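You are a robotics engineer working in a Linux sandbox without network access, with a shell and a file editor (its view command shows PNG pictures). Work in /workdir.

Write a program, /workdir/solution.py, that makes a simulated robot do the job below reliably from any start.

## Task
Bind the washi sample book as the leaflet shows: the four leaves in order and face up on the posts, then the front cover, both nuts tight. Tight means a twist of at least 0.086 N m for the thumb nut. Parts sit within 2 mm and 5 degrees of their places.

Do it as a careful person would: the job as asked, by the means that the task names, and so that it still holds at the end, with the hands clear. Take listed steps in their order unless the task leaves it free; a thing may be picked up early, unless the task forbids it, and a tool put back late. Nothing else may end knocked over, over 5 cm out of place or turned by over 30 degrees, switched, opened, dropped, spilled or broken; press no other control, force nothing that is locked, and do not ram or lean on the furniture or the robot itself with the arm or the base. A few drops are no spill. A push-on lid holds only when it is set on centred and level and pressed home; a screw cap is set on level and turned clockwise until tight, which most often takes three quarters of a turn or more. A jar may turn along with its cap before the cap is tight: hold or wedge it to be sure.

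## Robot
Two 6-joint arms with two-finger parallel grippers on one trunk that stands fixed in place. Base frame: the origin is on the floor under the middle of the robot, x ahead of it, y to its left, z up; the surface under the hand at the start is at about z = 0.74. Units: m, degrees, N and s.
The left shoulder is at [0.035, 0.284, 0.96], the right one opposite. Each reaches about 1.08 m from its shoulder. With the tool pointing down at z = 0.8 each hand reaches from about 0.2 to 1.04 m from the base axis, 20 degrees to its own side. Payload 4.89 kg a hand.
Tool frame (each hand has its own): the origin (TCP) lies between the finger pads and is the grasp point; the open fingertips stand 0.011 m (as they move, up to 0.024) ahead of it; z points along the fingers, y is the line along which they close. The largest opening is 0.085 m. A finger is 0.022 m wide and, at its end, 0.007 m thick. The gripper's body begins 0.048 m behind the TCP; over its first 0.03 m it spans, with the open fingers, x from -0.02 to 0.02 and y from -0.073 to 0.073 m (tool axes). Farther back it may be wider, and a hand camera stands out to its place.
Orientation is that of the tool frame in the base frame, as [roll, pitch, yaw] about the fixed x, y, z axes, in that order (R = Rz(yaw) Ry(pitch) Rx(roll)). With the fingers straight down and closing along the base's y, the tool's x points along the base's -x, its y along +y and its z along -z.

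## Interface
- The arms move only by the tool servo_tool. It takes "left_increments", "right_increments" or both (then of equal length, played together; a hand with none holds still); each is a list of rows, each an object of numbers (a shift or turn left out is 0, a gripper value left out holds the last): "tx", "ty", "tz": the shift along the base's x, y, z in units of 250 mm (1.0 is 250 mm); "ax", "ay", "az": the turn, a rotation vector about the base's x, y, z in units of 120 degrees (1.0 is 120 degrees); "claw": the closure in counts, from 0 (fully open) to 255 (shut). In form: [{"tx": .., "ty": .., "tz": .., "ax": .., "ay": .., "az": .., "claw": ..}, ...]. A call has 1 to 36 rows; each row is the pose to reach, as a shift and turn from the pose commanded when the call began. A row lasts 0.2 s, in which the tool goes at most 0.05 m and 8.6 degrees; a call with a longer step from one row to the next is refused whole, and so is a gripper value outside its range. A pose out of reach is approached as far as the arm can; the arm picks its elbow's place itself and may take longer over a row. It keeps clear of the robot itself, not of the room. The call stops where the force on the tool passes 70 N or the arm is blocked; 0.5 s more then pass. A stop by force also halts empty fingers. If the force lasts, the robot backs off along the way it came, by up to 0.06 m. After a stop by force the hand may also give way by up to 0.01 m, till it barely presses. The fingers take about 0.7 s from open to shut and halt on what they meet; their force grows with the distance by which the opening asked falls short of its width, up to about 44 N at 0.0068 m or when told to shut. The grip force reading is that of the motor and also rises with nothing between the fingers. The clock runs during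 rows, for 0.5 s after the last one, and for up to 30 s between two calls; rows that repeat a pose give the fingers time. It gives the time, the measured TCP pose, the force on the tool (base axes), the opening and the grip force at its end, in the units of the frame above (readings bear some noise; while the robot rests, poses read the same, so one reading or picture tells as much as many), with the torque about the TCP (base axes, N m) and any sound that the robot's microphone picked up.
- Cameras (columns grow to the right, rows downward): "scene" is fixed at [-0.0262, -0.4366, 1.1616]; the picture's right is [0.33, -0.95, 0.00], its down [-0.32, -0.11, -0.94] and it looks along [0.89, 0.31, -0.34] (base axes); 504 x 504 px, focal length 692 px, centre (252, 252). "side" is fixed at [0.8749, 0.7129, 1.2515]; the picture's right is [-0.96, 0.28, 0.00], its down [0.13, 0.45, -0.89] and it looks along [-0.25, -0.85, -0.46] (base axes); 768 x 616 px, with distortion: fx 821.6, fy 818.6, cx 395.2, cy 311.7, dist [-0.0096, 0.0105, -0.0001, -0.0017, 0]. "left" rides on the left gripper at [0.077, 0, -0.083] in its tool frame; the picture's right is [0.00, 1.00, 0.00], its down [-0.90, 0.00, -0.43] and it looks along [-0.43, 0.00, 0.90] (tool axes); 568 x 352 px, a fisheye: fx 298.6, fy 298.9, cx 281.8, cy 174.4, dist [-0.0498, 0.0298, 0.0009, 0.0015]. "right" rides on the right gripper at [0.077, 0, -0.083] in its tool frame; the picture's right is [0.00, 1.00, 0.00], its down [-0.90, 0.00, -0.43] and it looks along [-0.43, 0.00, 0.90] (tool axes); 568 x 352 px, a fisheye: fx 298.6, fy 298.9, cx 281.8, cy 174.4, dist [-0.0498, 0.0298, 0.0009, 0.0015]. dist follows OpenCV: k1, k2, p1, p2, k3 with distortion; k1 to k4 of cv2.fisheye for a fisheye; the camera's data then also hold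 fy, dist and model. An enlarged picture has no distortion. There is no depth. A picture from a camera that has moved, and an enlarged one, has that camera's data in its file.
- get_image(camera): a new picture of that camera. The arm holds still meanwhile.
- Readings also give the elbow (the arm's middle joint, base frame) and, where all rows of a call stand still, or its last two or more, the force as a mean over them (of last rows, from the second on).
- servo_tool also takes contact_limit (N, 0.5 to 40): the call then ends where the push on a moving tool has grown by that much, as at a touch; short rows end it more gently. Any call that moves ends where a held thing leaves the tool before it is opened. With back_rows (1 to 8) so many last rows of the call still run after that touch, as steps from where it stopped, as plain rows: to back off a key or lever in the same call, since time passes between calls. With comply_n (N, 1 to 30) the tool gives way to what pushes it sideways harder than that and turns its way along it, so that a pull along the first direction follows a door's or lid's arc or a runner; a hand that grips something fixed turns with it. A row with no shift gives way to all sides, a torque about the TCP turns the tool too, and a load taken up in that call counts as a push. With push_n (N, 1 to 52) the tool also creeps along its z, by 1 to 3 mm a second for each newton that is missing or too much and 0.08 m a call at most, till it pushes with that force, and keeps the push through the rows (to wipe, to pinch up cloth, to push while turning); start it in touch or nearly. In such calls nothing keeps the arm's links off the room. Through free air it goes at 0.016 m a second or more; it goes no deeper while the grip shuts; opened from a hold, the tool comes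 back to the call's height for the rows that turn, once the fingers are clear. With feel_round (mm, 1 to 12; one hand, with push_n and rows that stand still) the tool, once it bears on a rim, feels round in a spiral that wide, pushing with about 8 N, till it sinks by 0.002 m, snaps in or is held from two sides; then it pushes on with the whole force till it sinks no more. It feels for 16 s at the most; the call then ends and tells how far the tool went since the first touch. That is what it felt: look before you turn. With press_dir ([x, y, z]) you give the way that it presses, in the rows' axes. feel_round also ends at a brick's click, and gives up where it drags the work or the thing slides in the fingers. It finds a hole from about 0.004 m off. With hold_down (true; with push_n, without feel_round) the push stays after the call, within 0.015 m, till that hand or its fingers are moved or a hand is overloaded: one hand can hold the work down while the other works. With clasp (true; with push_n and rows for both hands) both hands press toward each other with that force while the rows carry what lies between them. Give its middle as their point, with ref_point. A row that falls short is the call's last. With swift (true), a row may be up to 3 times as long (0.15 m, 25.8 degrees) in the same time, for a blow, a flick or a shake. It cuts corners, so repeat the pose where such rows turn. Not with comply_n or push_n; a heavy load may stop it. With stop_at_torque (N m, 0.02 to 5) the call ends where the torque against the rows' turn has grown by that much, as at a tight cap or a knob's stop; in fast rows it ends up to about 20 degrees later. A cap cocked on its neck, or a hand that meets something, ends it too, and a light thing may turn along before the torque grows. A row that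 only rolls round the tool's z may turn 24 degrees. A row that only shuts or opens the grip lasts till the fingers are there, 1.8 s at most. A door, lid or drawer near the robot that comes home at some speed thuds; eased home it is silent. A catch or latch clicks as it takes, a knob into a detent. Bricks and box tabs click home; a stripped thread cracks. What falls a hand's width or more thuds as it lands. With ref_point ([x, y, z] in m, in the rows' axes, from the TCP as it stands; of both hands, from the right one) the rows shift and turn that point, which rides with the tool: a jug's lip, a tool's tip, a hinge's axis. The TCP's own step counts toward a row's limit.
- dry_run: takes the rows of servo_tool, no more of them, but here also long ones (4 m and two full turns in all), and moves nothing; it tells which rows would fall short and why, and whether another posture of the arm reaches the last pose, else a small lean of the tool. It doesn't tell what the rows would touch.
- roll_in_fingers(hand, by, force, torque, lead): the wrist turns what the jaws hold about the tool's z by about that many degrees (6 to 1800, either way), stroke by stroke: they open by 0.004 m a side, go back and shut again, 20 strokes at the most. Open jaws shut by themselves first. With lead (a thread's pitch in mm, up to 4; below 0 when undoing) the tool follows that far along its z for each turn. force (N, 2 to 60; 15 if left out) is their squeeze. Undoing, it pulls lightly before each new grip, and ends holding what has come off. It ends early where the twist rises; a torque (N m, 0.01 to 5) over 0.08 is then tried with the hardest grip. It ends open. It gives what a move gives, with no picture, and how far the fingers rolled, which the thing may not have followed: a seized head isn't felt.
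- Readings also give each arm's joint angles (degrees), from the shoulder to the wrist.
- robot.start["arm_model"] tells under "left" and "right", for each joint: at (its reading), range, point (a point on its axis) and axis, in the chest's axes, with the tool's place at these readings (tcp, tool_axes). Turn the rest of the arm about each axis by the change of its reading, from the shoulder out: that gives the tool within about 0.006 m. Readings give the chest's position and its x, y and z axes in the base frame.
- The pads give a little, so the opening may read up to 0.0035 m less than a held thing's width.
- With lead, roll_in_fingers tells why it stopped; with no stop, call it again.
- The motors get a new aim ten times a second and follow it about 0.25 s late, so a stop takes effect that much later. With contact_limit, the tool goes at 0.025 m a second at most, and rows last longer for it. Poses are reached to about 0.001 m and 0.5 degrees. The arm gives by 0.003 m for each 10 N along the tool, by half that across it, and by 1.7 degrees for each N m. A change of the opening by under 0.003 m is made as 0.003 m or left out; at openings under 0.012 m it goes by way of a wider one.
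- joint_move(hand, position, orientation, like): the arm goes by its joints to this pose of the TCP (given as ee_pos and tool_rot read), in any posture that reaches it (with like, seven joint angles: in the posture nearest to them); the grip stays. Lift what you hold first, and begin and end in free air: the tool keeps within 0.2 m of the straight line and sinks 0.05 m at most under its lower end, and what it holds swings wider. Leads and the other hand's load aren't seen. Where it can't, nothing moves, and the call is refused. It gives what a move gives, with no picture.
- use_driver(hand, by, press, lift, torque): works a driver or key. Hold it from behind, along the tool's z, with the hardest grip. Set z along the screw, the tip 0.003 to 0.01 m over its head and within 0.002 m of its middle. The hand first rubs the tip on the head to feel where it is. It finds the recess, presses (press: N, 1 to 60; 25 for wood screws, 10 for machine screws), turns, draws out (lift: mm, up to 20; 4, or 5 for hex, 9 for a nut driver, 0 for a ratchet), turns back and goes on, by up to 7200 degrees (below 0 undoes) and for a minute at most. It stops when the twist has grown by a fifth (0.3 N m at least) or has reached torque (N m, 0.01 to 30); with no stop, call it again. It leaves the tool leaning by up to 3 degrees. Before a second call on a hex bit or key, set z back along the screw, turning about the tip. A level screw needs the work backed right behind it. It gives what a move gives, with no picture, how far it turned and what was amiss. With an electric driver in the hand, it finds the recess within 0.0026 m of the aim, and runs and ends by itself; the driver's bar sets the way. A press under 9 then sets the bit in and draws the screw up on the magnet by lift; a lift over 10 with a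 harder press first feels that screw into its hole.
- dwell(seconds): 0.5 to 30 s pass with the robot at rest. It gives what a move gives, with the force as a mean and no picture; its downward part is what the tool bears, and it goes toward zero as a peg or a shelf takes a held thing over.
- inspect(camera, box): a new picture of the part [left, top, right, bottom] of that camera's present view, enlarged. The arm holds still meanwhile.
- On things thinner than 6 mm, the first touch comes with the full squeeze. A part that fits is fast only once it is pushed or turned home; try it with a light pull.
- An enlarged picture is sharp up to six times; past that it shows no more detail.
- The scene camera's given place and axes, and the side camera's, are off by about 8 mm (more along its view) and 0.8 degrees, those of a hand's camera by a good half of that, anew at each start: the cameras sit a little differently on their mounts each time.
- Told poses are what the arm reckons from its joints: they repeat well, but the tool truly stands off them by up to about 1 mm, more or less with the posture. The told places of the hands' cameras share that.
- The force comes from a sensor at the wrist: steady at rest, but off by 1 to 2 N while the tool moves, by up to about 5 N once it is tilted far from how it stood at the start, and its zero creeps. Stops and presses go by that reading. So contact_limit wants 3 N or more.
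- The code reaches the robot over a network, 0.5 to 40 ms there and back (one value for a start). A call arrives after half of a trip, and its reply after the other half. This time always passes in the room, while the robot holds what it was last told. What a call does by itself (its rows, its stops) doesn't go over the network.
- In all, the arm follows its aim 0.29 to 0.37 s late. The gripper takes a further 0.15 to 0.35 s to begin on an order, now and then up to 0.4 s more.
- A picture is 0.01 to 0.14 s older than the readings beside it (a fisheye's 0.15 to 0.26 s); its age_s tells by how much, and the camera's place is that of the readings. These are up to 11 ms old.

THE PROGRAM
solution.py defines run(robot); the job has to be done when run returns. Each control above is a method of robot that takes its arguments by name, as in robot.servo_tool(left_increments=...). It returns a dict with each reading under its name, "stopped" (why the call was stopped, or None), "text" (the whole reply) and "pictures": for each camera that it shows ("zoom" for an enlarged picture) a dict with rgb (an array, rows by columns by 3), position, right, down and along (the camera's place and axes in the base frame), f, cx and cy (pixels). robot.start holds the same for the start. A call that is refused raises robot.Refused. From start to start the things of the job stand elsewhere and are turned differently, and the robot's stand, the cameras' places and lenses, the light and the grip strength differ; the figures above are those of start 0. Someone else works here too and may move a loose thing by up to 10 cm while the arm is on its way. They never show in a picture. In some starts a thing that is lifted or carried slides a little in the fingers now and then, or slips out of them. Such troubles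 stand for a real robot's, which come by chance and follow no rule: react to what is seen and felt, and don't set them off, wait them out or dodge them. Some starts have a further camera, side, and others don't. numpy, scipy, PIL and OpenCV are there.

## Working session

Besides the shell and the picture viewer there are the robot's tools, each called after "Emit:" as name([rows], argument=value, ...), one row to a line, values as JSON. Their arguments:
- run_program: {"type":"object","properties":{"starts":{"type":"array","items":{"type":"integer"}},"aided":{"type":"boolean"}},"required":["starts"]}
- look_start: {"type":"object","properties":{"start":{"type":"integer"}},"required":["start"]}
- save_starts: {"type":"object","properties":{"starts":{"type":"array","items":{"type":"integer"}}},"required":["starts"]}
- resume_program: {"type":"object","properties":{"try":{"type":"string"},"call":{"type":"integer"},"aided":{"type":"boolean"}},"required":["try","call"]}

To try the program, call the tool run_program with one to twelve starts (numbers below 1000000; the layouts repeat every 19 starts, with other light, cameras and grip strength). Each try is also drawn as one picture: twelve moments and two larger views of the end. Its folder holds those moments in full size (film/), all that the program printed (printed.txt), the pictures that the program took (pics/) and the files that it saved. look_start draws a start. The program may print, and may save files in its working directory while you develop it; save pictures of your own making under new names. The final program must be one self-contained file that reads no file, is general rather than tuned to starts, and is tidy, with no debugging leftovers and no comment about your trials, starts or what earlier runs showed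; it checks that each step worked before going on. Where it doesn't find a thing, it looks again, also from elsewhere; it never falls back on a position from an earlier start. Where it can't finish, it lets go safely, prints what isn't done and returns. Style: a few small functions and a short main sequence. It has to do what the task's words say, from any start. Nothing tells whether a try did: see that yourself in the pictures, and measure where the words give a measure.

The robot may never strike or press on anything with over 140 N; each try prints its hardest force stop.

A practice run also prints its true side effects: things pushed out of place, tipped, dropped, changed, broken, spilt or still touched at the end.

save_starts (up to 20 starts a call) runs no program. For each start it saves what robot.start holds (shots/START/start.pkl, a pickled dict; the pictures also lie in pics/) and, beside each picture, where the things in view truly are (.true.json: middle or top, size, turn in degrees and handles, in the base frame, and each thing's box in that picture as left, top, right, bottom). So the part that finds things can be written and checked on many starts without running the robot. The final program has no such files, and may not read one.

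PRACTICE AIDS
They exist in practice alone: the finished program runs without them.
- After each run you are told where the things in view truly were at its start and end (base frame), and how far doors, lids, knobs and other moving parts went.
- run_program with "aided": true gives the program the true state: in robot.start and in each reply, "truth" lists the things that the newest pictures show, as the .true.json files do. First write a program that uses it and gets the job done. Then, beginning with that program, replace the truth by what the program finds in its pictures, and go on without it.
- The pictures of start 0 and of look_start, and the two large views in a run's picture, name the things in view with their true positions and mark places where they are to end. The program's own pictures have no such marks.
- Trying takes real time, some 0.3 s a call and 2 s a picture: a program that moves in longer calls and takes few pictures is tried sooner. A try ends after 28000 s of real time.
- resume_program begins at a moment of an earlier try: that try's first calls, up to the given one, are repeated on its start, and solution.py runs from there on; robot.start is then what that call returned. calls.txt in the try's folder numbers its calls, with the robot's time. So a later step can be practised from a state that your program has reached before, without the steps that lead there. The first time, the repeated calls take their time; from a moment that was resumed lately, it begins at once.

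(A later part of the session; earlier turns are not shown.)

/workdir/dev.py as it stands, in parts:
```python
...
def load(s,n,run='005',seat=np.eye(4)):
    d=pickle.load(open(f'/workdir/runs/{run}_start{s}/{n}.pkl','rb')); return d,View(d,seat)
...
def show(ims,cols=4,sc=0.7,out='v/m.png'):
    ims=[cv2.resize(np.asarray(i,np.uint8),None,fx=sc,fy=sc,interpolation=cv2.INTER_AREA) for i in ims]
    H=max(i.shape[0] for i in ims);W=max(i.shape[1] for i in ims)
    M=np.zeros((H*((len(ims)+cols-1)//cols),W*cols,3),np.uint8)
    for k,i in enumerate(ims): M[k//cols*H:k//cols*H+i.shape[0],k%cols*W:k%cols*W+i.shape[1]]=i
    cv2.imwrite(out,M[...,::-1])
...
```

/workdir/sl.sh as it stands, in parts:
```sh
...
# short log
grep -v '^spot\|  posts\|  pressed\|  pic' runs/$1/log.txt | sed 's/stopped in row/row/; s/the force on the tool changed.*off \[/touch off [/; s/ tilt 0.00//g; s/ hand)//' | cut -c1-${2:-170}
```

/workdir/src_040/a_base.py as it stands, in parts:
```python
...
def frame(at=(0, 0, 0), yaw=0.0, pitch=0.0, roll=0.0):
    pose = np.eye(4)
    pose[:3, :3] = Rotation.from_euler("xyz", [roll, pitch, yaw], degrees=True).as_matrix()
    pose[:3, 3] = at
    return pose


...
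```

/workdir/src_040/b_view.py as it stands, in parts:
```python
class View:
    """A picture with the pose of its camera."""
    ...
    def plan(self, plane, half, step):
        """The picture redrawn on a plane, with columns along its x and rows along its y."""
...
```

Emit:
run_program(starts=[0,1,3,4,7,10,12,13,14,16,18,19])

```text
start 0: the program ran to its end; ended at 895 s after 373 calls; force stops 0; side effects: none; picture: runs/047_start0/film.png
truly, at the start (base frame, m): back cover middle [0.761, -0.013, 0.758], turned 112.0 degrees; blue sample leaf middle [0.883, 0.059, 0.763], turned -134.0 degrees; green sample leaf middle [0.633, -0.3, 0.763], turned -139.0 degrees; yellow sample leaf middle [0.946, -0.005, 0.763], turned -138.0 degrees; pink sample leaf middle [0.821, 0.124, 0.763], turned -133.0 degrees; front cover middle [0.573, -0.239, 0.763], turned -134.0 degrees; thumb nut middle [0.543, -0.143, 0.753], turned -136.0 degrees; thumb nut middle [0.496, -0.188, 0.753], turned -136.0 degrees; sample book leaflet middle [0.846, -0.359, 0.873], turned -131.0 degrees; short leaf rest middle [0.604, -0.271, 0.755], turned -136.0 degrees; black work mat middle [0.704, -0.064, 0.744], turned -136.0 degrees; long leaf rest middle [0.886, 0.056, 0.755], turned -136.0 degrees
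truly, at the end (base frame, m): back cover middle [0.761, -0.013, 0.758], turned 112.0 degrees; blue sample leaf middle [0.761, -0.013, 0.752], turned 112.0 degrees; green sample leaf middle [0.761, -0.014, 0.754], turned 112.0 degrees; yellow sample leaf middle [0.76, -0.014, 0.756], turned 112.0 degrees; pink sample leaf middle [0.761, -0.013, 0.758], turned 112.0 degrees; front cover middle [0.758, -0.014, 0.76], turned 112.0 degrees; thumb nut middle [0.543, -0.143, 0.753], turned -136.0 degrees; thumb nut middle [0.496, -0.188, 0.753], turned -136.0 degrees; short leaf rest middle [0.605, -0.271, 0.755], turned -136.0 degrees
done

start 1: the program ran to its end; ended at 455 s after 214 calls; force stops 0; side effects: none; picture: runs/047_start1/film.png
truly, at the start (base frame, m): back cover middle [0.682, 0.044, 0.758], turned -109.0 degrees; blue sample leaf middle [0.857, 0.178, 0.763], turned -133.0 degrees; green sample leaf middle [0.612, -0.186, 0.763], turned -138.0 degrees; yellow sample leaf middle [0.92, 0.114, 0.763], turned -137.0 degrees; pink sample leaf middle [0.793, 0.241, 0.763], turned -132.0 degrees; front cover middle [0.552, -0.125, 0.763], turned -133.0 degrees; thumb nut middle [0.502, -0.029, 0.753], turned -131.0 degrees; thumb nut middle [0.459, -0.086, 0.753], turned -31.0 degrees; sample book leaflet middle [0.832, -0.239, 0.873], turned -135.0 degrees; short leaf rest middle [0.583, -0.157, 0.755], turned -135.0 degrees; long leaf rest middle [0.86, 0.175, 0.755], turned -135.0 degrees; black work mat middle [0.679, 0.051, 0.744], turned -135.0 degrees
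truly, at the end (base frame, m): back cover middle [0.687, 0.043, 0.758], turned -105.0 degrees; blue sample leaf middle [0.688, 0.043, 0.752], turned -105.0 degrees; green sample leaf middle [0.688, 0.043, 0.754], turned -105.0 degrees; yellow sample leaf middle [0.688, 0.043, 0.756], turned -105.0 degrees; pink sample leaf middle [0.687, 0.043, 0.758], turned -105.0 degrees; front cover middle [0.69, 0.042, 0.76], turned -105.0 degrees; thumb nut middle [0.502, -0.029, 0.753], turned -131.0 degrees; thumb nut middle [0.459, -0.086, 0.753], turned -31.0 degrees; short leaf rest middle [0.583, -0.157, 0.755], turned -135.0 degrees
done

start 3: the program ran to its end; ended at 277 s after 130 calls; force stops 0; side effects: none; picture: runs/047_start3/film.png
truly, at the start (base frame, m): back cover middle [0.763, -0.043, 0.758], turned 167.0 degrees; blue sample leaf middle [0.885, 0.056, 0.763], turned -133.0 degrees; green sample leaf middle [0.641, -0.308, 0.763], turned -138.0 degrees; yellow sample leaf middle [0.948, -0.008, 0.763], turned -137.0 degrees; pink sample leaf middle [0.821, 0.119, 0.763], turned -132.0 degrees; front cover middle [0.58, -0.248, 0.763], turned -133.0 degrees; thumb nut middle [0.526, -0.17, 0.753], turned -83.0 degrees; thumb nut middle [0.499, -0.221, 0.753], turned 133.0 degrees; short leaf rest middle [0.612, -0.279, 0.755], turned -135.0 degrees; black work mat middle [0.707, -0.071, 0.744], turned -135.0 degrees; long leaf rest middle [0.887, 0.053, 0.755], turned -135.0 degrees; sample book leaflet middle [0.916, -0.318, 0.873], turned -139.0 degrees
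truly, at the end (base frame, m): back cover middle [0.763, -0.043, 0.758], turned 167.0 degrees; blue sample leaf middle [0.763, -0.043, 0.752], turned 168.0 degrees; green sample leaf middle [0.763, -0.043, 0.754], turned 167.0 degrees; yellow sample leaf middle [0.763, -0.043, 0.756], turned 167.0 degrees; pink sample leaf middle [0.763, -0.043, 0.758], turned 167.0 degrees; front cover middle [0.762, -0.047, 0.76], turned 167.0 degrees; thumb nut middle [0.526, -0.17, 0.753], turned -83.0 degrees; thumb nut middle [0.499, -0.221, 0.753], turned 133.0 degrees; short leaf rest middle [0.612, -0.279, 0.755], turned -135.0 degrees
done

start 4: the program ran to its end; ended at 267 s after 126 calls; force stops 0; side effects: none; picture: runs/047_start4/film.png
truly, at the start (base frame, m): back cover middle [0.738, 0.021, 0.758], turned -4.0 degrees; blue sample leaf middle [0.889, 0.151, 0.763], turned -133.0 degrees; green sample leaf middle [0.646, -0.214, 0.763], turned -138.0 degrees; yellow sample leaf middle [0.953, 0.088, 0.763], turned -137.0 degrees; pink sample leaf middle [0.825, 0.214, 0.763], turned -132.0 degrees; front cover middle [0.585, -0.153, 0.763], turned -133.0 degrees; thumb nut middle [0.559, -0.032, 0.753], turned 105.0 degrees; thumb nut middle [0.507, -0.104, 0.753], turned -135.0 degrees; short leaf rest middle [0.617, -0.185, 0.755], turned -135.0 degrees; sample book leaflet middle [0.948, -0.227, 0.873], turned -138.0 degrees; black work mat middle [0.712, 0.024, 0.744], turned -135.0 degrees; long leaf rest middle [0.892, 0.148, 0.755], turned -135.0 degrees
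truly, at the end (base frame, m): back cover middle [0.738, 0.022, 0.758], turned -4.0 degrees; blue sample leaf middle [0.738, 0.022, 0.752], turned -4.0 degrees; green sample leaf middle [0.738, 0.021, 0.754], turned -4.0 degrees; yellow sample leaf middle [0.738, 0.021, 0.756], turned -3.0 degrees; pink sample leaf middle [0.738, 0.021, 0.758], turned -4.0 degrees; front cover middle [0.739, 0.025, 0.76], turned -4.0 degrees; thumb nut middle [0.559, -0.032, 0.753], turned 105.0 degrees; thumb nut middle [0.507, -0.104, 0.753], turned -135.0 degrees; short leaf rest middle [0.617, -0.185, 0.755], turned -135.0 degrees
done

start 7: the program ran to its end; ended at 362 s after 169 calls; force stops 0; side effects: none; picture: runs/047_start7/film.png
truly, at the start (base frame, m): back cover middle [0.711, 0.125, 0.758], turned 145.0 degrees; blue sample leaf middle [0.849, 0.232, 0.763], turned -133.0 degrees; green sample leaf middle [0.605, -0.132, 0.763], turned -138.0 degrees; yellow sample leaf middle [0.913, 0.169, 0.763], turned -137.0 degrees; pink sample leaf middle [0.786, 0.296, 0.763], turned -132.0 degrees; front cover middle [0.544, -0.071, 0.763], turned -133.0 degrees; thumb nut middle [0.513, 0.025, 0.753], turned -135.0 degrees; thumb nut middle [0.45, -0.028, 0.753], turned 45.0 degrees; short leaf rest middle [0.576, -0.103, 0.755], turned -135.0 degrees; sample book leaflet middle [0.829, -0.174, 0.873], turned -139.0 degrees; black work mat middle [0.672, 0.106, 0.744], turned -135.0 degrees; long leaf rest middle [0.852, 0.23, 0.755], turned -135.0 degrees
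truly, at the end (base frame, m): back cover middle [0.711, 0.125, 0.758], turned 145.0 degrees; blue sample leaf middle [0.71, 0.125, 0.752], turned 145.0 degrees; green sample leaf middle [0.711, 0.124, 0.754], turned 145.0 degrees; yellow sample leaf middle [0.71, 0.125, 0.756], turned 146.0 degrees; pink sample leaf middle [0.711, 0.126, 0.758], turned 146.0 degrees; front cover middle [0.708, 0.122, 0.76], turned 145.0 degrees; thumb nut middle [0.513, 0.025, 0.753], turned -135.0 degrees; thumb nut middle [0.45, -0.028, 0.753], turned 45.0 degrees; short leaf rest middle [0.576, -0.103, 0.755], turned -135.0 degrees
done

start 10: the program ran to its end; ended at 323 s after 142 calls; force stops 0; side effects: none; picture: runs/047_start10/film.png
truly, at the start (base frame, m): back cover middle [0.678, 0.005, 0.758], turned 7.0 degrees; blue sample leaf middle [0.819, 0.149, 0.763], turned -133.0 degrees; green sample leaf middle [0.578, -0.217, 0.763], turned -138.0 degrees; yellow sample leaf middle [0.884, 0.086, 0.763], turned -137.0 degrees; pink sample leaf middle [0.755, 0.212, 0.763], turned -132.0 degrees; front cover middle [0.517, -0.157, 0.763], turned -133.0 degrees; thumb nut middle [0.484, -0.061, 0.753], turned -135.0 degrees; thumb nut middle [0.439, -0.108, 0.753], turned -135.0 degrees; long leaf rest middle [0.822, 0.146, 0.755], turned -135.0 degrees; sample book leaflet middle [0.761, -0.279, 0.873], turned -136.0 degrees; black work mat middle [0.643, 0.021, 0.744], turned -135.0 degrees; short leaf rest middle [0.549, -0.188, 0.755], turned -135.0 degrees
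truly, at the end (base frame, m): back cover middle [0.678, 0.005, 0.758], turned 7.0 degrees; blue sample leaf middle [0.678, 0.006, 0.752], turned 7.0 degrees; green sample leaf middle [0.678, 0.006, 0.754], turned 7.0 degrees; yellow sample leaf middle [0.678, 0.005, 0.756], turned 7.0 degrees; pink sample leaf middle [0.691, -0.033, 0.756], turned -10.0 degrees; front cover middle [0.517, -0.157, 0.763], turned -133.0 degrees; thumb nut middle [0.484, -0.061, 0.753], turned -135.0 degrees; thumb nut middle [0.439, -0.108, 0.753], turned -135.0 degrees; short leaf rest middle [0.549, -0.188, 0.755], turned -135.0 degrees; sample book leaflet middle [0.761, -0.279, 0.873], turned -136.0 degrees
Not finished: the pink leaf was not found

start 12: the program ran to its end; ended at 547 s after 252 calls; force stops 0; side effects: none; picture: runs/047_start12/film.png
truly, at the start (base frame, m): back cover middle [0.718, -0.082, 0.758], turned -135.0 degrees; blue sample leaf middle [0.885, 0.056, 0.763], turned -133.0 degrees; green sample leaf middle [0.641, -0.308, 0.763], turned -138.0 degrees; yellow sample leaf middle [0.948, -0.008, 0.763], turned -137.0 degrees; pink sample leaf middle [0.821, 0.119, 0.763], turned -132.0 degrees; front cover middle [0.58, -0.248, 0.763], turned -133.0 degrees; thumb nut middle [0.561, -0.139, 0.753], turned 68.0 degrees; thumb nut middle [0.537, -0.187, 0.753], turned 17.0 degrees; short leaf rest middle [0.612, -0.279, 0.755], turned -135.0 degrees; sample book leaflet middle [0.892, -0.319, 0.873], turned -131.0 degrees; black work mat middle [0.707, -0.071, 0.744], turned -135.0 degrees
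truly, at the end (base frame, m): back cover middle [0.725, -0.09, 0.758], turned -141.0 degrees; blue sample leaf middle [0.725, -0.09, 0.752], turned -141.0 degrees; green sample leaf middle [0.725, -0.09, 0.754], turned -142.0 degrees; yellow sample leaf middle [0.725, -0.09, 0.756], turned -141.0 degrees; pink sample leaf middle [0.725, -0.09, 0.758], turned -141.0 degrees; front cover middle [0.728, -0.092, 0.761], turned -141.0 degrees; thumb nut middle [0.561, -0.139, 0.753], turned 68.0 degrees; thumb nut middle [0.537, -0.188, 0.753], turned 17.0 degrees; short leaf rest middle [0.612, -0.279, 0.755], turned -135.0 degrees
done

start 13: the program ran to its end; ended at 268 s after 130 calls; force stops 0; side effects: none; picture: runs/047_start13/film.png
truly, at the start (base frame, m): back cover middle [0.64, -0.053, 0.758], turned 165.0 degrees; blue sample leaf middle [0.813, 0.068, 0.763], turned -132.0 degrees; green sample leaf middle [0.574, -0.299, 0.763], turned -137.0 degrees; yellow sample leaf middle [0.878, 0.006, 0.763], turned -136.0 degrees; pink sample leaf middle [0.748, 0.131, 0.763], turned -131.0 degrees; front cover middle [0.512, -0.239, 0.763], turned -132.0 degrees; thumb nut middle [0.479, -0.12, 0.753], turned 4.0 degrees; thumb nut middle [0.434, -0.191, 0.753], turned -134.0 degrees; sample book leaflet middle [0.83, -0.315, 0.873], turned -140.0 degrees; short leaf rest middle [0.545, -0.271, 0.755], turned -134.0 degrees; black work mat middle [0.637, -0.061, 0.744], turned -134.0 degrees; long leaf rest middle [0.816, 0.065, 0.755], turned -134.0 degrees
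truly, at the end (base frame, m): back cover middle [0.64, -0.053, 0.758], turned 165.0 degrees; blue sample leaf middle [0.641, -0.053, 0.752], turned 165.0 degrees; green sample leaf middle [0.64, -0.053, 0.754], turned 164.0 degrees; yellow sample leaf middle [0.64, -0.053, 0.756], turned 165.0 degrees; pink sample leaf middle [0.641, -0.053, 0.758], turned 165.0 degrees; front cover middle [0.64, -0.057, 0.76], turned 165.0 degrees; thumb nut middle [0.479, -0.12, 0.753], turned 4.0 degrees; thumb nut middle [0.434, -0.191, 0.753], turned -134.0 degrees; short leaf rest middle [0.538, -0.275, 0.755], turned -133.0 degrees
done

start 14: the program ran to its end; ended at 304 s after 140 calls; force stops 0; side effects: none; picture: runs/047_start14/film.png
truly, at the start (base frame, m): back cover middle [0.723, 0.067, 0.758], turned -8.0 degrees; blue sample leaf middle [0.885, 0.197, 0.763], turned -133.0 degrees; green sample leaf middle [0.641, -0.167, 0.763], turned -138.0 degrees; yellow sample leaf middle [0.948, 0.134, 0.763], turned -137.0 degrees; pink sample leaf middle [0.821, 0.261, 0.763], turned -132.0 degrees; front cover middle [0.58, -0.106, 0.763], turned -133.0 degrees; thumb nut middle [0.564, -0.008, 0.753], turned 49.0 degrees; thumb nut middle [0.522, -0.035, 0.753], turned -150.0 degrees; short leaf rest middle [0.612, -0.138, 0.755], turned -135.0 degrees; sample book leaflet middle [0.952, -0.148, 0.873], turned -123.0 degrees; black work mat middle [0.707, 0.071, 0.744], turned -135.0 degrees
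truly, at the end (base frame, m): back cover middle [0.723, 0.067, 0.758], turned -8.0 degrees; blue sample leaf middle [0.722, 0.067, 0.752], turned -8.0 degrees; green sample leaf middle [0.722, 0.068, 0.754], turned -8.0 degrees; yellow sample leaf middle [0.723, 0.067, 0.756], turned -8.0 degrees; pink sample leaf middle [0.722, 0.067, 0.758], turned -7.0 degrees; front cover middle [0.723, 0.071, 0.761], turned -8.0 degrees; thumb nut middle [0.564, -0.008, 0.753], turned 49.0 degrees; thumb nut middle [0.522, -0.035, 0.753], turned -150.0 degrees; short leaf rest middle [0.612, -0.138, 0.755], turned -135.0 degrees
done

start 16: the program ran to its end; ended at 486 s after 218 calls; force stops 0; side effects: none; picture: runs/047_start16/film.png
truly, at the start (base frame, m): back cover middle [0.665, -0.064, 0.758], turned 57.0 degrees; blue sample leaf middle [0.814, 0.056, 0.763], turned -133.0 degrees; green sample leaf middle [0.57, -0.308, 0.763], turned -138.0 degrees; yellow sample leaf middle [0.878, -0.008, 0.763], turned -137.0 degrees; pink sample leaf middle [0.75, 0.119, 0.763], turned -132.0 degrees; front cover middle [0.509, -0.248, 0.763], turned -133.0 degrees; thumb nut middle [0.477, -0.152, 0.753], turned -135.0 degrees; thumb nut middle [0.442, -0.166, 0.753], turned -90.0 degrees; long leaf rest middle [0.817, 0.053, 0.755], turned -135.0 degrees; black work mat middle [0.636, -0.071, 0.744], turned -135.0 degrees; short leaf rest middle [0.541, -0.279, 0.755], turned -135.0 degrees; sample book leaflet middle [0.912, -0.257, 0.873], turned -144.0 degrees
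truly, at the end (base frame, m): back cover middle [0.664, -0.063, 0.758], turned 57.0 degrees; blue sample leaf middle [0.664, -0.063, 0.752], turned 57.0 degrees; green sample leaf middle [0.665, -0.063, 0.754], turned 57.0 degrees; yellow sample leaf middle [0.664, -0.063, 0.756], turned 57.0 degrees; pink sample leaf middle [0.665, -0.064, 0.758], turned 58.0 degrees; front cover middle [0.662, -0.061, 0.761], turned 57.0 degrees; thumb nut middle [0.477, -0.152, 0.753], turned -135.0 degrees; thumb nut middle [0.442, -0.166, 0.753], turned -90.0 degrees; short leaf rest middle [0.541, -0.279, 0.755], turned -135.0 degrees
done

start 18: the program ran to its end; ended at 319 s after 139 calls; force stops 0; side effects: none; picture: runs/047_start18/film.png
truly, at the start (base frame, m): back cover middle [0.686, -0.029, 0.758], turned 16.0 degrees; blue sample leaf middle [0.849, 0.091, 0.763], turned -133.0 degrees; green sample leaf middle [0.605, -0.273, 0.763], turned -138.0 degrees; yellow sample leaf middle [0.913, 0.027, 0.763], turned -137.0 degrees; pink sample leaf middle [0.785, 0.155, 0.763], turned -132.0 degrees; front cover middle [0.544, -0.212, 0.763], turned -133.0 degrees; thumb nut middle [0.513, -0.117, 0.753], turned -135.0 degrees; thumb nut middle [0.473, -0.131, 0.753], turned -115.0 degrees; black work mat middle [0.672, -0.035, 0.744], turned -135.0 degrees; long leaf rest middle [0.852, 0.088, 0.755], turned -135.0 degrees; short leaf rest middle [0.576, -0.244, 0.755], turned -135.0 degrees
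truly, at the end (base frame, m): back cover middle [0.686, -0.029, 0.758], turned 16.0 degrees; blue sample leaf middle [0.686, -0.029, 0.752], turned 16.0 degrees; green sample leaf middle [0.686, -0.029, 0.754], turned 15.0 degrees; yellow sample leaf middle [0.687, -0.029, 0.756], turned 15.0 degrees; pink sample leaf middle [0.686, -0.029, 0.758], turned 15.0 degrees; front cover middle [0.686, -0.025, 0.761], turned 15.0 degrees; thumb nut middle [0.513, -0.117, 0.753], turned -135.0 degrees; thumb nut middle [0.473, -0.131, 0.753], turned -115.0 degrees; short leaf rest middle [0.576, -0.244, 0.755], turned -135.0 degrees
done

start 19: the program ran to its end; ended at 344 s after 151 calls; force stops 0; side effects: none; picture: runs/047_start19/film.png
truly, at the start (base frame, m): back cover middle [0.761, -0.013, 0.758], turned 112.0 degrees; blue sample leaf middle [0.883, 0.059, 0.763], turned -134.0 degrees; green sample leaf middle [0.633, -0.3, 0.763], turned -139.0 degrees; yellow sample leaf middle [0.946, -0.005, 0.763], turned -138.0 degrees; pink sample leaf middle [0.821, 0.124, 0.763], turned -133.0 degrees; front cover middle [0.573, -0.238, 0.763], turned -134.0 degrees; thumb nut middle [0.543, -0.142, 0.753], turned -136.0 degrees; thumb nut middle [0.496, -0.188, 0.753], turned -136.0 degrees; short leaf rest middle [0.605, -0.271, 0.755], turned -136.0 degrees; sample book leaflet middle [0.846, -0.359, 0.873], turned -131.0 degrees; black work mat middle [0.704, -0.064, 0.744], turned -136.0 degrees
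truly, at the end (base frame, m): back cover middle [0.761, -0.013, 0.758], turned 112.0 degrees; blue sample leaf middle [0.761, -0.014, 0.752], turned 112.0 degrees; green sample leaf middle [0.762, -0.013, 0.754], turned 112.0 degrees; yellow sample leaf middle [0.761, -0.014, 0.756], turned 112.0 degrees; pink sample leaf middle [0.8, 0.006, 0.755], turned 115.0 degrees; front cover middle [0.573, -0.238, 0.763], turned -134.0 degrees; thumb nut middle [0.543, -0.142, 0.753], turned -136.0 degrees; thumb nut middle [0.496, -0.188, 0.753], turned -136.0 degrees; short leaf rest middle [0.605, -0.271, 0.755], turned -136.0 degrees
Not finished: the pink leaf was not found
```

```bash
cd /workdir; ./st.sh $(cd runs; ls -d 047_*) | sed 's/call([^)]*) calr([^)]*)//; s/SLIP@[0-9.]*/S/g; s/slide([^)]*)//g; s/low[0-9.-]*/l/g' | cut -c1-600
```

```text
== 047_start0
 S R | blue l0/0@0 MISS ROOM12.9 R | blue l180/0@0 MISS PUSH0.,-30.,0.,1.3,15 R | blue l180/18@-52 S R | blue l0/-18@-52 R l S R | green r0/18@-39 MISS PUSH0.,-30.,0.,-0.6,0 R | green r180/18@-39 S R | green r180/18@-13 MISS PUSH0.,25.,0.,0.0,0 R | green r0/18@-52 l S R | yell r180/24@-52 SHORT@570.1 S MISS PUSH-70.,0.,0.,0.4,0 R | yell r180/6@39 SHORT@618.8 MISS PUSH-70.,0.,0.,0.1,0 R | yell r180/6@26 S l R S R | pink l180/18@26 l S R | front l180/18@52 l
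== 047_start1
 l l S R S R | yell l180/18@13 MISS ROOM9.4 R | yell l180/18@52 MISS PUSH0.,25.,0.,-0.1,0 R | yell l0/-18@52 MISS ROOM3.8 R | yell l0/-18@39 l S R | pink l0/0@0 l l
== 047_start10
 l l S R | yell l180/18@13 l S R | pink l180/18@26 S R !  the pink leaf was not found
== 047_start12
 S R | blue l180/18@-39 l l S R | yell r180/18@13 l S R | pink l180/18@0 l S R | front r0/18@-52 MISS ROOM10.1 R | front l180/18@52 MISS PUSH0.,25.,0.,3.8,0 PUSH70.,0.,0.,-0.5,0 R | front l180/-18@-52 MISS ROOM4.2 R | front r0/18@-13 l
== 047_start13
 l  S l R l l l
== 047_start14
 S R | blue l180/18@-52 l S R | green l180/18@-26 l  l l l
== 047_start16
 S R | blue l180/0@13 R l  l l l S R | front r180/0@-26 S R | front r180/0@0 R l l
== 047_start18
 l l l l S R | front r180/18@0 S R
== 047_start19
 l S R | green r0/0@-13  l l S R | pink l180/18@26  S R !  the pink leaf was not found
== 047_start3
 l l l S l R l
== 047_start4
 l l l S l R l
== 047_start7
 S l R  l S R | yell l180/18@52 S R | yell l180/18@39 l S R | pink l0/18@0 l l
```

```bash
cd /workdir && for s in 10 19; do tac runs/047_start$s/log.txt | sed '/RECOVER/q' | tac | grep -v '^mat\|post' | cut -c1-190 | head -22; echo; done; python3 - <<'E'
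from dev import *
ims=[]
for s in (10,19):
  fs=sorted(glob.glob(f'runs/047_start{s}/p*.pkl'))
  for f in [f for f in fs[-9:] if 'survey' in f][:3]+[f for f in fs[-12:] if 'survey' not in f][-1:]:
    d=pickle.load(open(f,'rb'))
    v=View(d,d['tool']@d['mount'])
    at={10:(.685,-.015),19:(.78,0)}[s]
    ims.append(np.clip(v.plan(frame((*at,.757)),0.12,0.0008),0,255)); print(f[-21:-4],end=' ')
show(ims,4,1)
E
```

```text
RECOVER
  pic 29 check_book right 270.4 land [ 0.3   0.95 -0.4 ]
  measure yellow leaf (677.8 9.9 757.1 yaw 6.47 tilt 0.00) [0.88 0.22 1.   1.   0.17 0.5 ] like 0.69 True
  measure yellow leaf (677.8 9.9 757.1 yaw 6.47 tilt 0.00) [0.88 0.22 1.   1.   0.17 0.5 ] like 0.69 True
  book (678.0 9.3 751.4 yaw 6.81 tilt 0.00) -> (677.7 9.5 751.1 yaw 6.83 tilt 0.00)
  pic 30 survey left 279.7 land [ 0.  -0.4  0. ]
spot pink leaf [('(690.1 -25.1 759.1 yaw -5.00 tilt 0.00)', 0.57), ('(678.0 12.2 759.1 yaw 10.00 tilt 0.00)', 0.49)]
  pic 31 survey right 288.1 land [ 0.1  1.1 -0.1]
spot pink leaf [('(691.8 -30.0 758.7 yaw -10.00 tilt 0.00)', 0.6), ('(678.6 9.2 758.7 yaw 10.00 tilt 0.00)', 0.5)]
  pic 32 survey left 296.2 land [0.1 0.1 0.3]
spot pink leaf [('(515.6 -157.0 759.1 yaw 45.00 tilt 0.00)', 0.63), ('(689.3 -26.6 759.1 yaw -10.00 tilt 0.00)', 0.58), ('(678.0 12.2 759.1 yaw 10.00 tilt 0.00)', 0.49)]
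  pic 33 survey right 303.9 land [ 0.1  1.1 -0.5]
spot pink leaf [('(515.6 -157.0 758.7 yaw 45.00 tilt 0.00)', 0.66), ('(688.8 -29.5 758.7 yaw -10.00 tilt 0.00)', 0.6), ('(675.6 8.7 758.7 yaw 10.00 tilt 0.00)', 0.5)]
  pic 34 survey left 311.9 land [ 0.5 -0.2  0.3]
spot pink leaf [('(688.8 -29.5 759.1 yaw -10.00 tilt 0.00)', 0.61), ('(675.6 8.7 759.1 yaw 10.00 tilt 0.00)', 0.49)]
  pic 35 survey right 319.4 land [0.6 0.9 0. ]
spot pink leaf [('(517.8 -154.9 758.7 yaw 45.00 tilt 0.00)', 0.65)]
!  the pink leaf was not found

RECOVER
  pic 31 check_book left 288.6 land [ 0.03 -0.28 -0.1 ]
  measure yellow leaf (757.4 -16.0 757.3 yaw 111.93 tilt 0.00) [1.   0.02 0.79 0.96 0.58 0.67] like 0.67 True
  measure yellow leaf (757.4 -16.0 757.3 yaw 111.93 tilt 0.00) [1.   0.02 0.79 0.96 0.58 0.67] like 0.67 True
  book (757.3 -14.6 750.9 yaw 112.09 tilt 0.00) -> (757.3 -15.0 751.3 yaw 112.24 tilt 0.00)
  pic 32 survey right 299.5 land [-0.3 -0.1  0.2]
spot pink leaf [('(790.6 1.8 759.4 yaw -61.00 tilt 0.00)', 0.56), ('(754.9 -17.7 759.4 yaw 114.00 tilt 0.00)', 0.51)]
  pic 33 survey left 307.7 land [ 0.  -0.1 -0.3]
spot pink leaf [('(573.6 -243.4 758.8 yaw 44.00 tilt 0.00)', 0.65), ('(795.9 4.7 758.8 yaw -61.00 tilt 0.00)', 0.59), ('(756.5 -13.8 758.8 yaw 114.00 tilt 0.00)', 0.49)]
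  pic 34 survey right 315.5 land [-0.4 -0.1 -0.2]
spot pink leaf [('(574.1 -240.1 759.4 yaw 49.00 tilt 0.00)', 0.66), ('(789.2 4.5 759.4 yaw -61.00 tilt 0.00)', 0.58), ('(753.7 -15.0 759.4 yaw 114.00 tilt 0.00)', 0.49)]
  pic 35 survey left 323.7 land [ 0.1 -0.1 -0.9]
spot pink leaf [('(793.2 3.3 758.8 yaw -61.00 tilt 0.00)', 0.57), ('(576.4 -242.0 758.8 yaw -131.00 tilt 0.00)', 0.52)]
  pic 36 survey right 331.3 land [-0.3 -0.1  0.3]
spot pink leaf [('(575.8 -237.0 759.4 yaw 44.00 tilt 0.00)', 0.66)]
  pic 37 survey left 338.8 land [ 0.  -0.5 -0.1]
spot pink leaf [('(793.6 6.1 758.8 yaw 114.00 tilt 0.00)', 0.59)]
!  the pink leaf was not found

art10/p027_survey art10/p030_survey art10/p031_survey 0/p029_check_book art19/p032_survey art19/p033_survey art19/p034_survey 9/p031_check_book 
```

View /workdir/v/m.png

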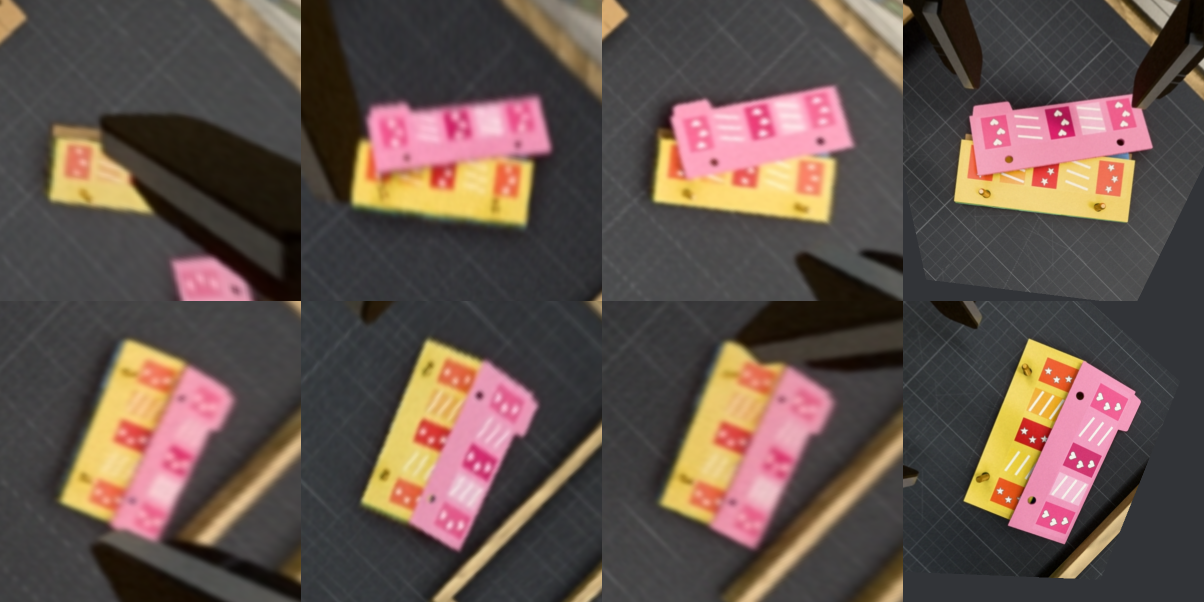

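```bash
cd /workdir && ls && wc -l src/*.py && cat src/e_desk.py
```

```text
__pycache__
build.sh
cat.py
dev.py
dump.py
e1.py
e2.py
e3.py
e4.py
e5.py
e6.py
e7.py
e8.py
e9.py
ed.py
final.sh
final_036.py
fl.py
g0.py
g1.py
kin.py
lay.py
mont.py
pics
pv.py
runs
shots
sl.sh
slippy.py
solution.py
src
src_017
src_026
src_030
src_032
src_035
src_036
src_038
src_040
st.sh
start0
t1.py
t10.py
t11.py
t12.py
t13.py
t14.py
t15.py
t16.py
t17.py
t18.py
t19.py
t2.py
t3.py
t4.py
t5.py
t6.py
t7.py
t8.py
t9.py
v
x1.py
x2.py
xlib.py
xr.py
   67 src/a_base.py
   12 src/a_debug.py
   90 src/b_parts.py
   37 src/b_view.py
  220 src/c_vision.py
  204 src/d_hand.py
  203 src/e_desk.py
  173 src/f_sheets.py
  212 src/g_nuts.py
   19 src/h_main.py
 1237 total


# ---------------------------------------------------------------- finding things

WORK_MIDDLE = (0.65, 0, 0)
VIEWPOINTS = [("left", (0.70, 0.12, 1.02), 135), ("right", (0.52, -0.08, 1.02), 135),
              ("left", (0.62, 0.02, 1.04), 200), ("right", (0.46, -0.20, 1.04), 180),
              ("left", (0.72, 0.20, 1.00), 100), ("right", (0.50, 0.00, 1.02), 240)]
TIPPINGS = [(0, 0), (0, -16), (0, 16), (-8, 0), (8, 0)]
ATTEMPTS = 18


class Unfinished(Exception):
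    pass


class Desk:
    """The hands, and what is known of the things before them. book is the back cover's pose."""

    def __init__(self, robot):
        self.hands = {side: Hand(robot, side) for side in ("left", "right")}
        self.surveys, self.fresh = [], []
        self.mat = self.book = None
        self.bound, self.homes = [BACK], {}
        self.setbacks = 0

    def attempts(self):
        """Counts the attempts at one step of the job."""
        for count in range(ATTEMPTS):
            self.setbacks = count
            yield count

    def shunned(self, *ways):
        """Which of some ways to avoid for now, so that what has failed twice is tried differently."""
        return [None, *ways][self.setbacks // 2 % (len(ways) + 1)]

    def height(self):
        """How high the top of the stack is over the mat."""
        return sum(part.thickness for part in self.bound)

    def over_stack(self, pose, margin=0.0):
        return np.all(abs((inverse(self.book) @ pose)[:2, 3]) < np.add([70 * MM, 26 * MM], margin))

    def travel(self, hand, goal, gap=WIDE):
        """Brings an empty hand to rest at a pose over the work, with the other one out of its way."""
        self.hands["left" if hand.side == "right" else "right"].park()
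        hand.rise(min(goal[2, 3], hand.mat + 0.06))
        hand.move(goal, gap, rest=2)

    def survey(self):
        """A wide picture from the next viewpoint. It also serves to place the mat."""
        side, at, yaw = VIEWPOINTS[len(self.surveys) % len(VIEWPOINTS)]
        hand = self.hands[side]
        self.travel(hand, downward(at, yaw))
        view = hand.look()
        self.surveys.append(view)
        self.fresh.insert(0, view)
        self.mat = find_mat(self.surveys[:len(VIEWPOINTS)], hand.level(frame(WORK_MIDDLE), 0))
        log("mat", fmt(self.mat))  #D
        return view

    def spot(self, view, part):
        """Where a wide picture shows a part. Only the mat counts, for the leaflet shows the parts too."""
        poses = search(view, part, lifted(self.mat, (3 if part is BACK else 11) * MM), np.linalg.norm(MAT_SIZE) / 2, 12)
        poses = [pose for pose in poses if np.all(abs((inverse(self.mat) @ pose)[:2, 3]) < MAT_SIZE / 2)]
        log("spot", part.name, [(fmt(p), round(float(resemblance(view, part, p)), 2)) for p in poses])  #D
        surroundings = (part.points + 12 * MM * part.normals)[part.side < 4]
        return [pose for pose in poses[:4] if (part.round or recognised(view, part, pose, 0.62))
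                and cluttered(view, apply(pose, surroundings)).mean() < 0.8][:3 if part.round else 1]

    def sightings(self, part):
        """Rough poses of a part: from the wide pictures at hand, then from new ones taken elsewhere."""
        for view in self.fresh[:2]:
            yield from self.spot(view, part)
        for _ in VIEWPOINTS:
            yield from self.spot(self.survey(), part)


def either_way(back):
    """The two poses of the back cover that have the same outline."""
    return back, back @ frame((0, -8 * MM, 0), 180)


def post_contrast(view, back):
    """How much the places of the posts stand out from the back cover's colour."""
    shafts = HOLES[:, None] + np.outer(np.arange(2, 8), [0, 0, MM])
    plain = np.median(view.colours(view.project(apply(back, BACK.plain))), axis=0)
    return np.mean(1 - likeness(view.colours(view.project(apply(back, shafts))), plain))


def measure(view, part, guess, heights, tippings=(None,)):
    """A sheet's exact pose near a guess, or None. Its top is at about one of the heights, and it is tipped about
    as one of the tippings (pitch and roll) says; for None it is taken to be level."""
    starts = [pose for height in heights for pose in search(view, part, frame((*guess[:2, 3], height)), 25 * MM, 1)]
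    starts.sort(key=lambda pose: -resemblance(view, part, pose))
    starts.append(frame((*guess[:2, 3], heights[0]), heading(guess)))
    best, best_share = None, 0.45
    for tipping, start in itertools.product(tippings, starts):
        pose, shares = fit(view, part, start @ frame((0, 0, 0), 0, *tipping or (0, 0)), lean=FREE if tipping else LEVEL)
        log("  measure", part.name, fmt(pose), shares, "like %.2f" % resemblance(view, part, pose), recognised(view, part, pose))  #D
        if outlined(shares) and shares.mean() > best_share and recognised(view, part, pose):
            best, best_share = pose, shares.mean()
        if best_share > 0.75:
            break
    return best


def see_book(desk, hand, view, guess):
    """Takes the book's pose from its top sheet and the tips of its posts; false if it is not near the guess."""
    top = measure(view, desk.bound[-1], guess, [hand.mat + desk.height()])
    if top is None or abs(top[2, 3] - hand.mat - desk.height()) > 3 * MM:
        return False
    if desk.bound[-1] is BACK:
        top = max(either_way(top), key=lambda pose: pose[:3, 0] @ desk.book[:3, 0])
    length = BACK.thickness + POST_HEIGHT - desk.height()
    tips = apply(levelled(top), HOLES + [0, 0, length])
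    for tip in tips:
        found, margin = find_post(view, tip, length)
        log("  post", (found - tip) / MM, "margin %.2f" % margin)  #D
        if margin > 1.5 and np.linalg.norm(found - tip) < 1.5 * MM:
            tip[:] = found
    spine = frame(tips.mean(0), np.degrees(np.arctan2(*(tips[1] - tips[0])[1::-1])))
    log("  book", fmt(desk.book), "->", fmt(spine @ frame(-HOLES.mean(0) - [0, 0, POST_HEIGHT])))  #D
    desk.book = spine @ frame(-HOLES.mean(0) - [0, 0, POST_HEIGHT])
    return True


def book_viewpoint(desk, hand, book):
    """A tool pose from which the camera sees the whole book, clear of the fingers."""
    def cost(yaw):
        strain = hand.strain([poses[yaw]])
        return strain if strain > 0.96 or yaw == desk.shunned(*poses) else strain - 1

    above = hand.level(book, 64 * MM)
    poses = {yaw: above @ downward((0, 0, 0), yaw) @ frame((-45 * MM, 0, 0)) for yaw in (-90, 90)}
    return poses[min(poses, key=cost)]


def check_book(desk, guess):
    """Looks at the book with an empty hand; true if it is near the guess."""
    hand = min(desk.hands.values(), key=lambda hand: hand.strain([book_viewpoint(desk, hand, guess)]))
    desk.travel(hand, book_viewpoint(desk, hand, guess))
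    return see_book(desk, hand, hand.look(apply(hand.level(guess, desk.height()), 1.3 * BACK.points)), guess)


def obstruction(desk, view, footprint):
    """0 where the fingers have room to go down on some points, and more the less room they have."""
    to_posts = np.linalg.norm(footprint[:, None, :2] - apply(desk.book, HOLES)[:, :2], axis=-1)
    return cluttered(view, footprint).mean() + np.interp(to_posts.min() / MM, [6, 13], [1, 0])


def take_stock(desk):
    """When things may have moved: empties the hands, forgets the old wide pictures and finds the book again."""
    log("RECOVER")  #D
    for hand in desk.hands.values():
        hand.put_back()
    desk.fresh = []
    if not check_book(desk, desk.book):
        for guess in desk.spot(desk.survey(), desk.bound[-1]):
            if distance(guess, desk.book) < 0.15:
                check_book(desk, guess)


def calibrate(desk, hand, guess):
    """Finds how the camera sits on a hand, and how high the mat is, by looking at the back cover from five places
    and touching it. Gives the cover's pose, or None."""
    seen, back = [], hand.level(guess, BACK.thickness)
    for twist, aside in ((-80, -40), (-80, 40), (0, 0), (80, 40), (80, -40)):
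        above = hand.twisted(apply(hand.level(back, 63 * MM), (0, -4 * MM, 0)), twist)
        desk.travel(hand, above @ frame((-20 * MM, aside * MM, 0)) if twist else above)
        view = hand.look(apply(back, 1.2 * BACK.points))
        back = measure(view, BACK, back, back[2, 3] + np.array([0, -12, 12]) * MM, [(0, 0)])
        if back is None:
            return None
        back = max(either_way(back), key=lambda pose: post_contrast(view, pose))
        seen.append(Edges(view, BACK, back, 0.5 * MM))
        if not twist:
            hand.set_gap(NUT.width)
            if hand.lower(60 * MM, 3 * MM):
                return None
            height = hand.pose[2, 3] - finger_length(NUT.width)
    start = frame((*back[:2, 3], height), heading(back))

    def errors(x):
        return np.concatenate([edges.errors(start @ screw(x[6:]), edges.view.pose @ screw(x[:6])) for edges in seen])

    x = np.zeros(12)
    for scale in (20, 5, 1, 0.5):
        x = solve(errors, x, [0.01] * 6 + [0.03, 0.03, 1e-7, 0.002, 0.002, 0.2], scale)
    log("calib", hand.side, x[:3] / MM, np.degrees(x[3:6]), fmt(start @ screw(x[6:])), np.percentile(abs(errors(x)), [50, 80, 95]))  #D
    if np.percentile(abs(errors(x)), 80) > 1.5:
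        return None
    hand.mount, hand.mat = hand.mount @ screw(x[:6]), height - BACK.thickness
    return levelled(start @ screw(x[6:]))


def prepare(desk):
    for hand in desk.hands.values():
        backs = (calibrate(desk, hand, guess) for guess in desk.sightings(BACK))
        desk.book = next((back for back in backs if back is not None), None)
        if desk.book is None:
            raise Unfinished("the back cover was not found")
    desk.fresh = []
```

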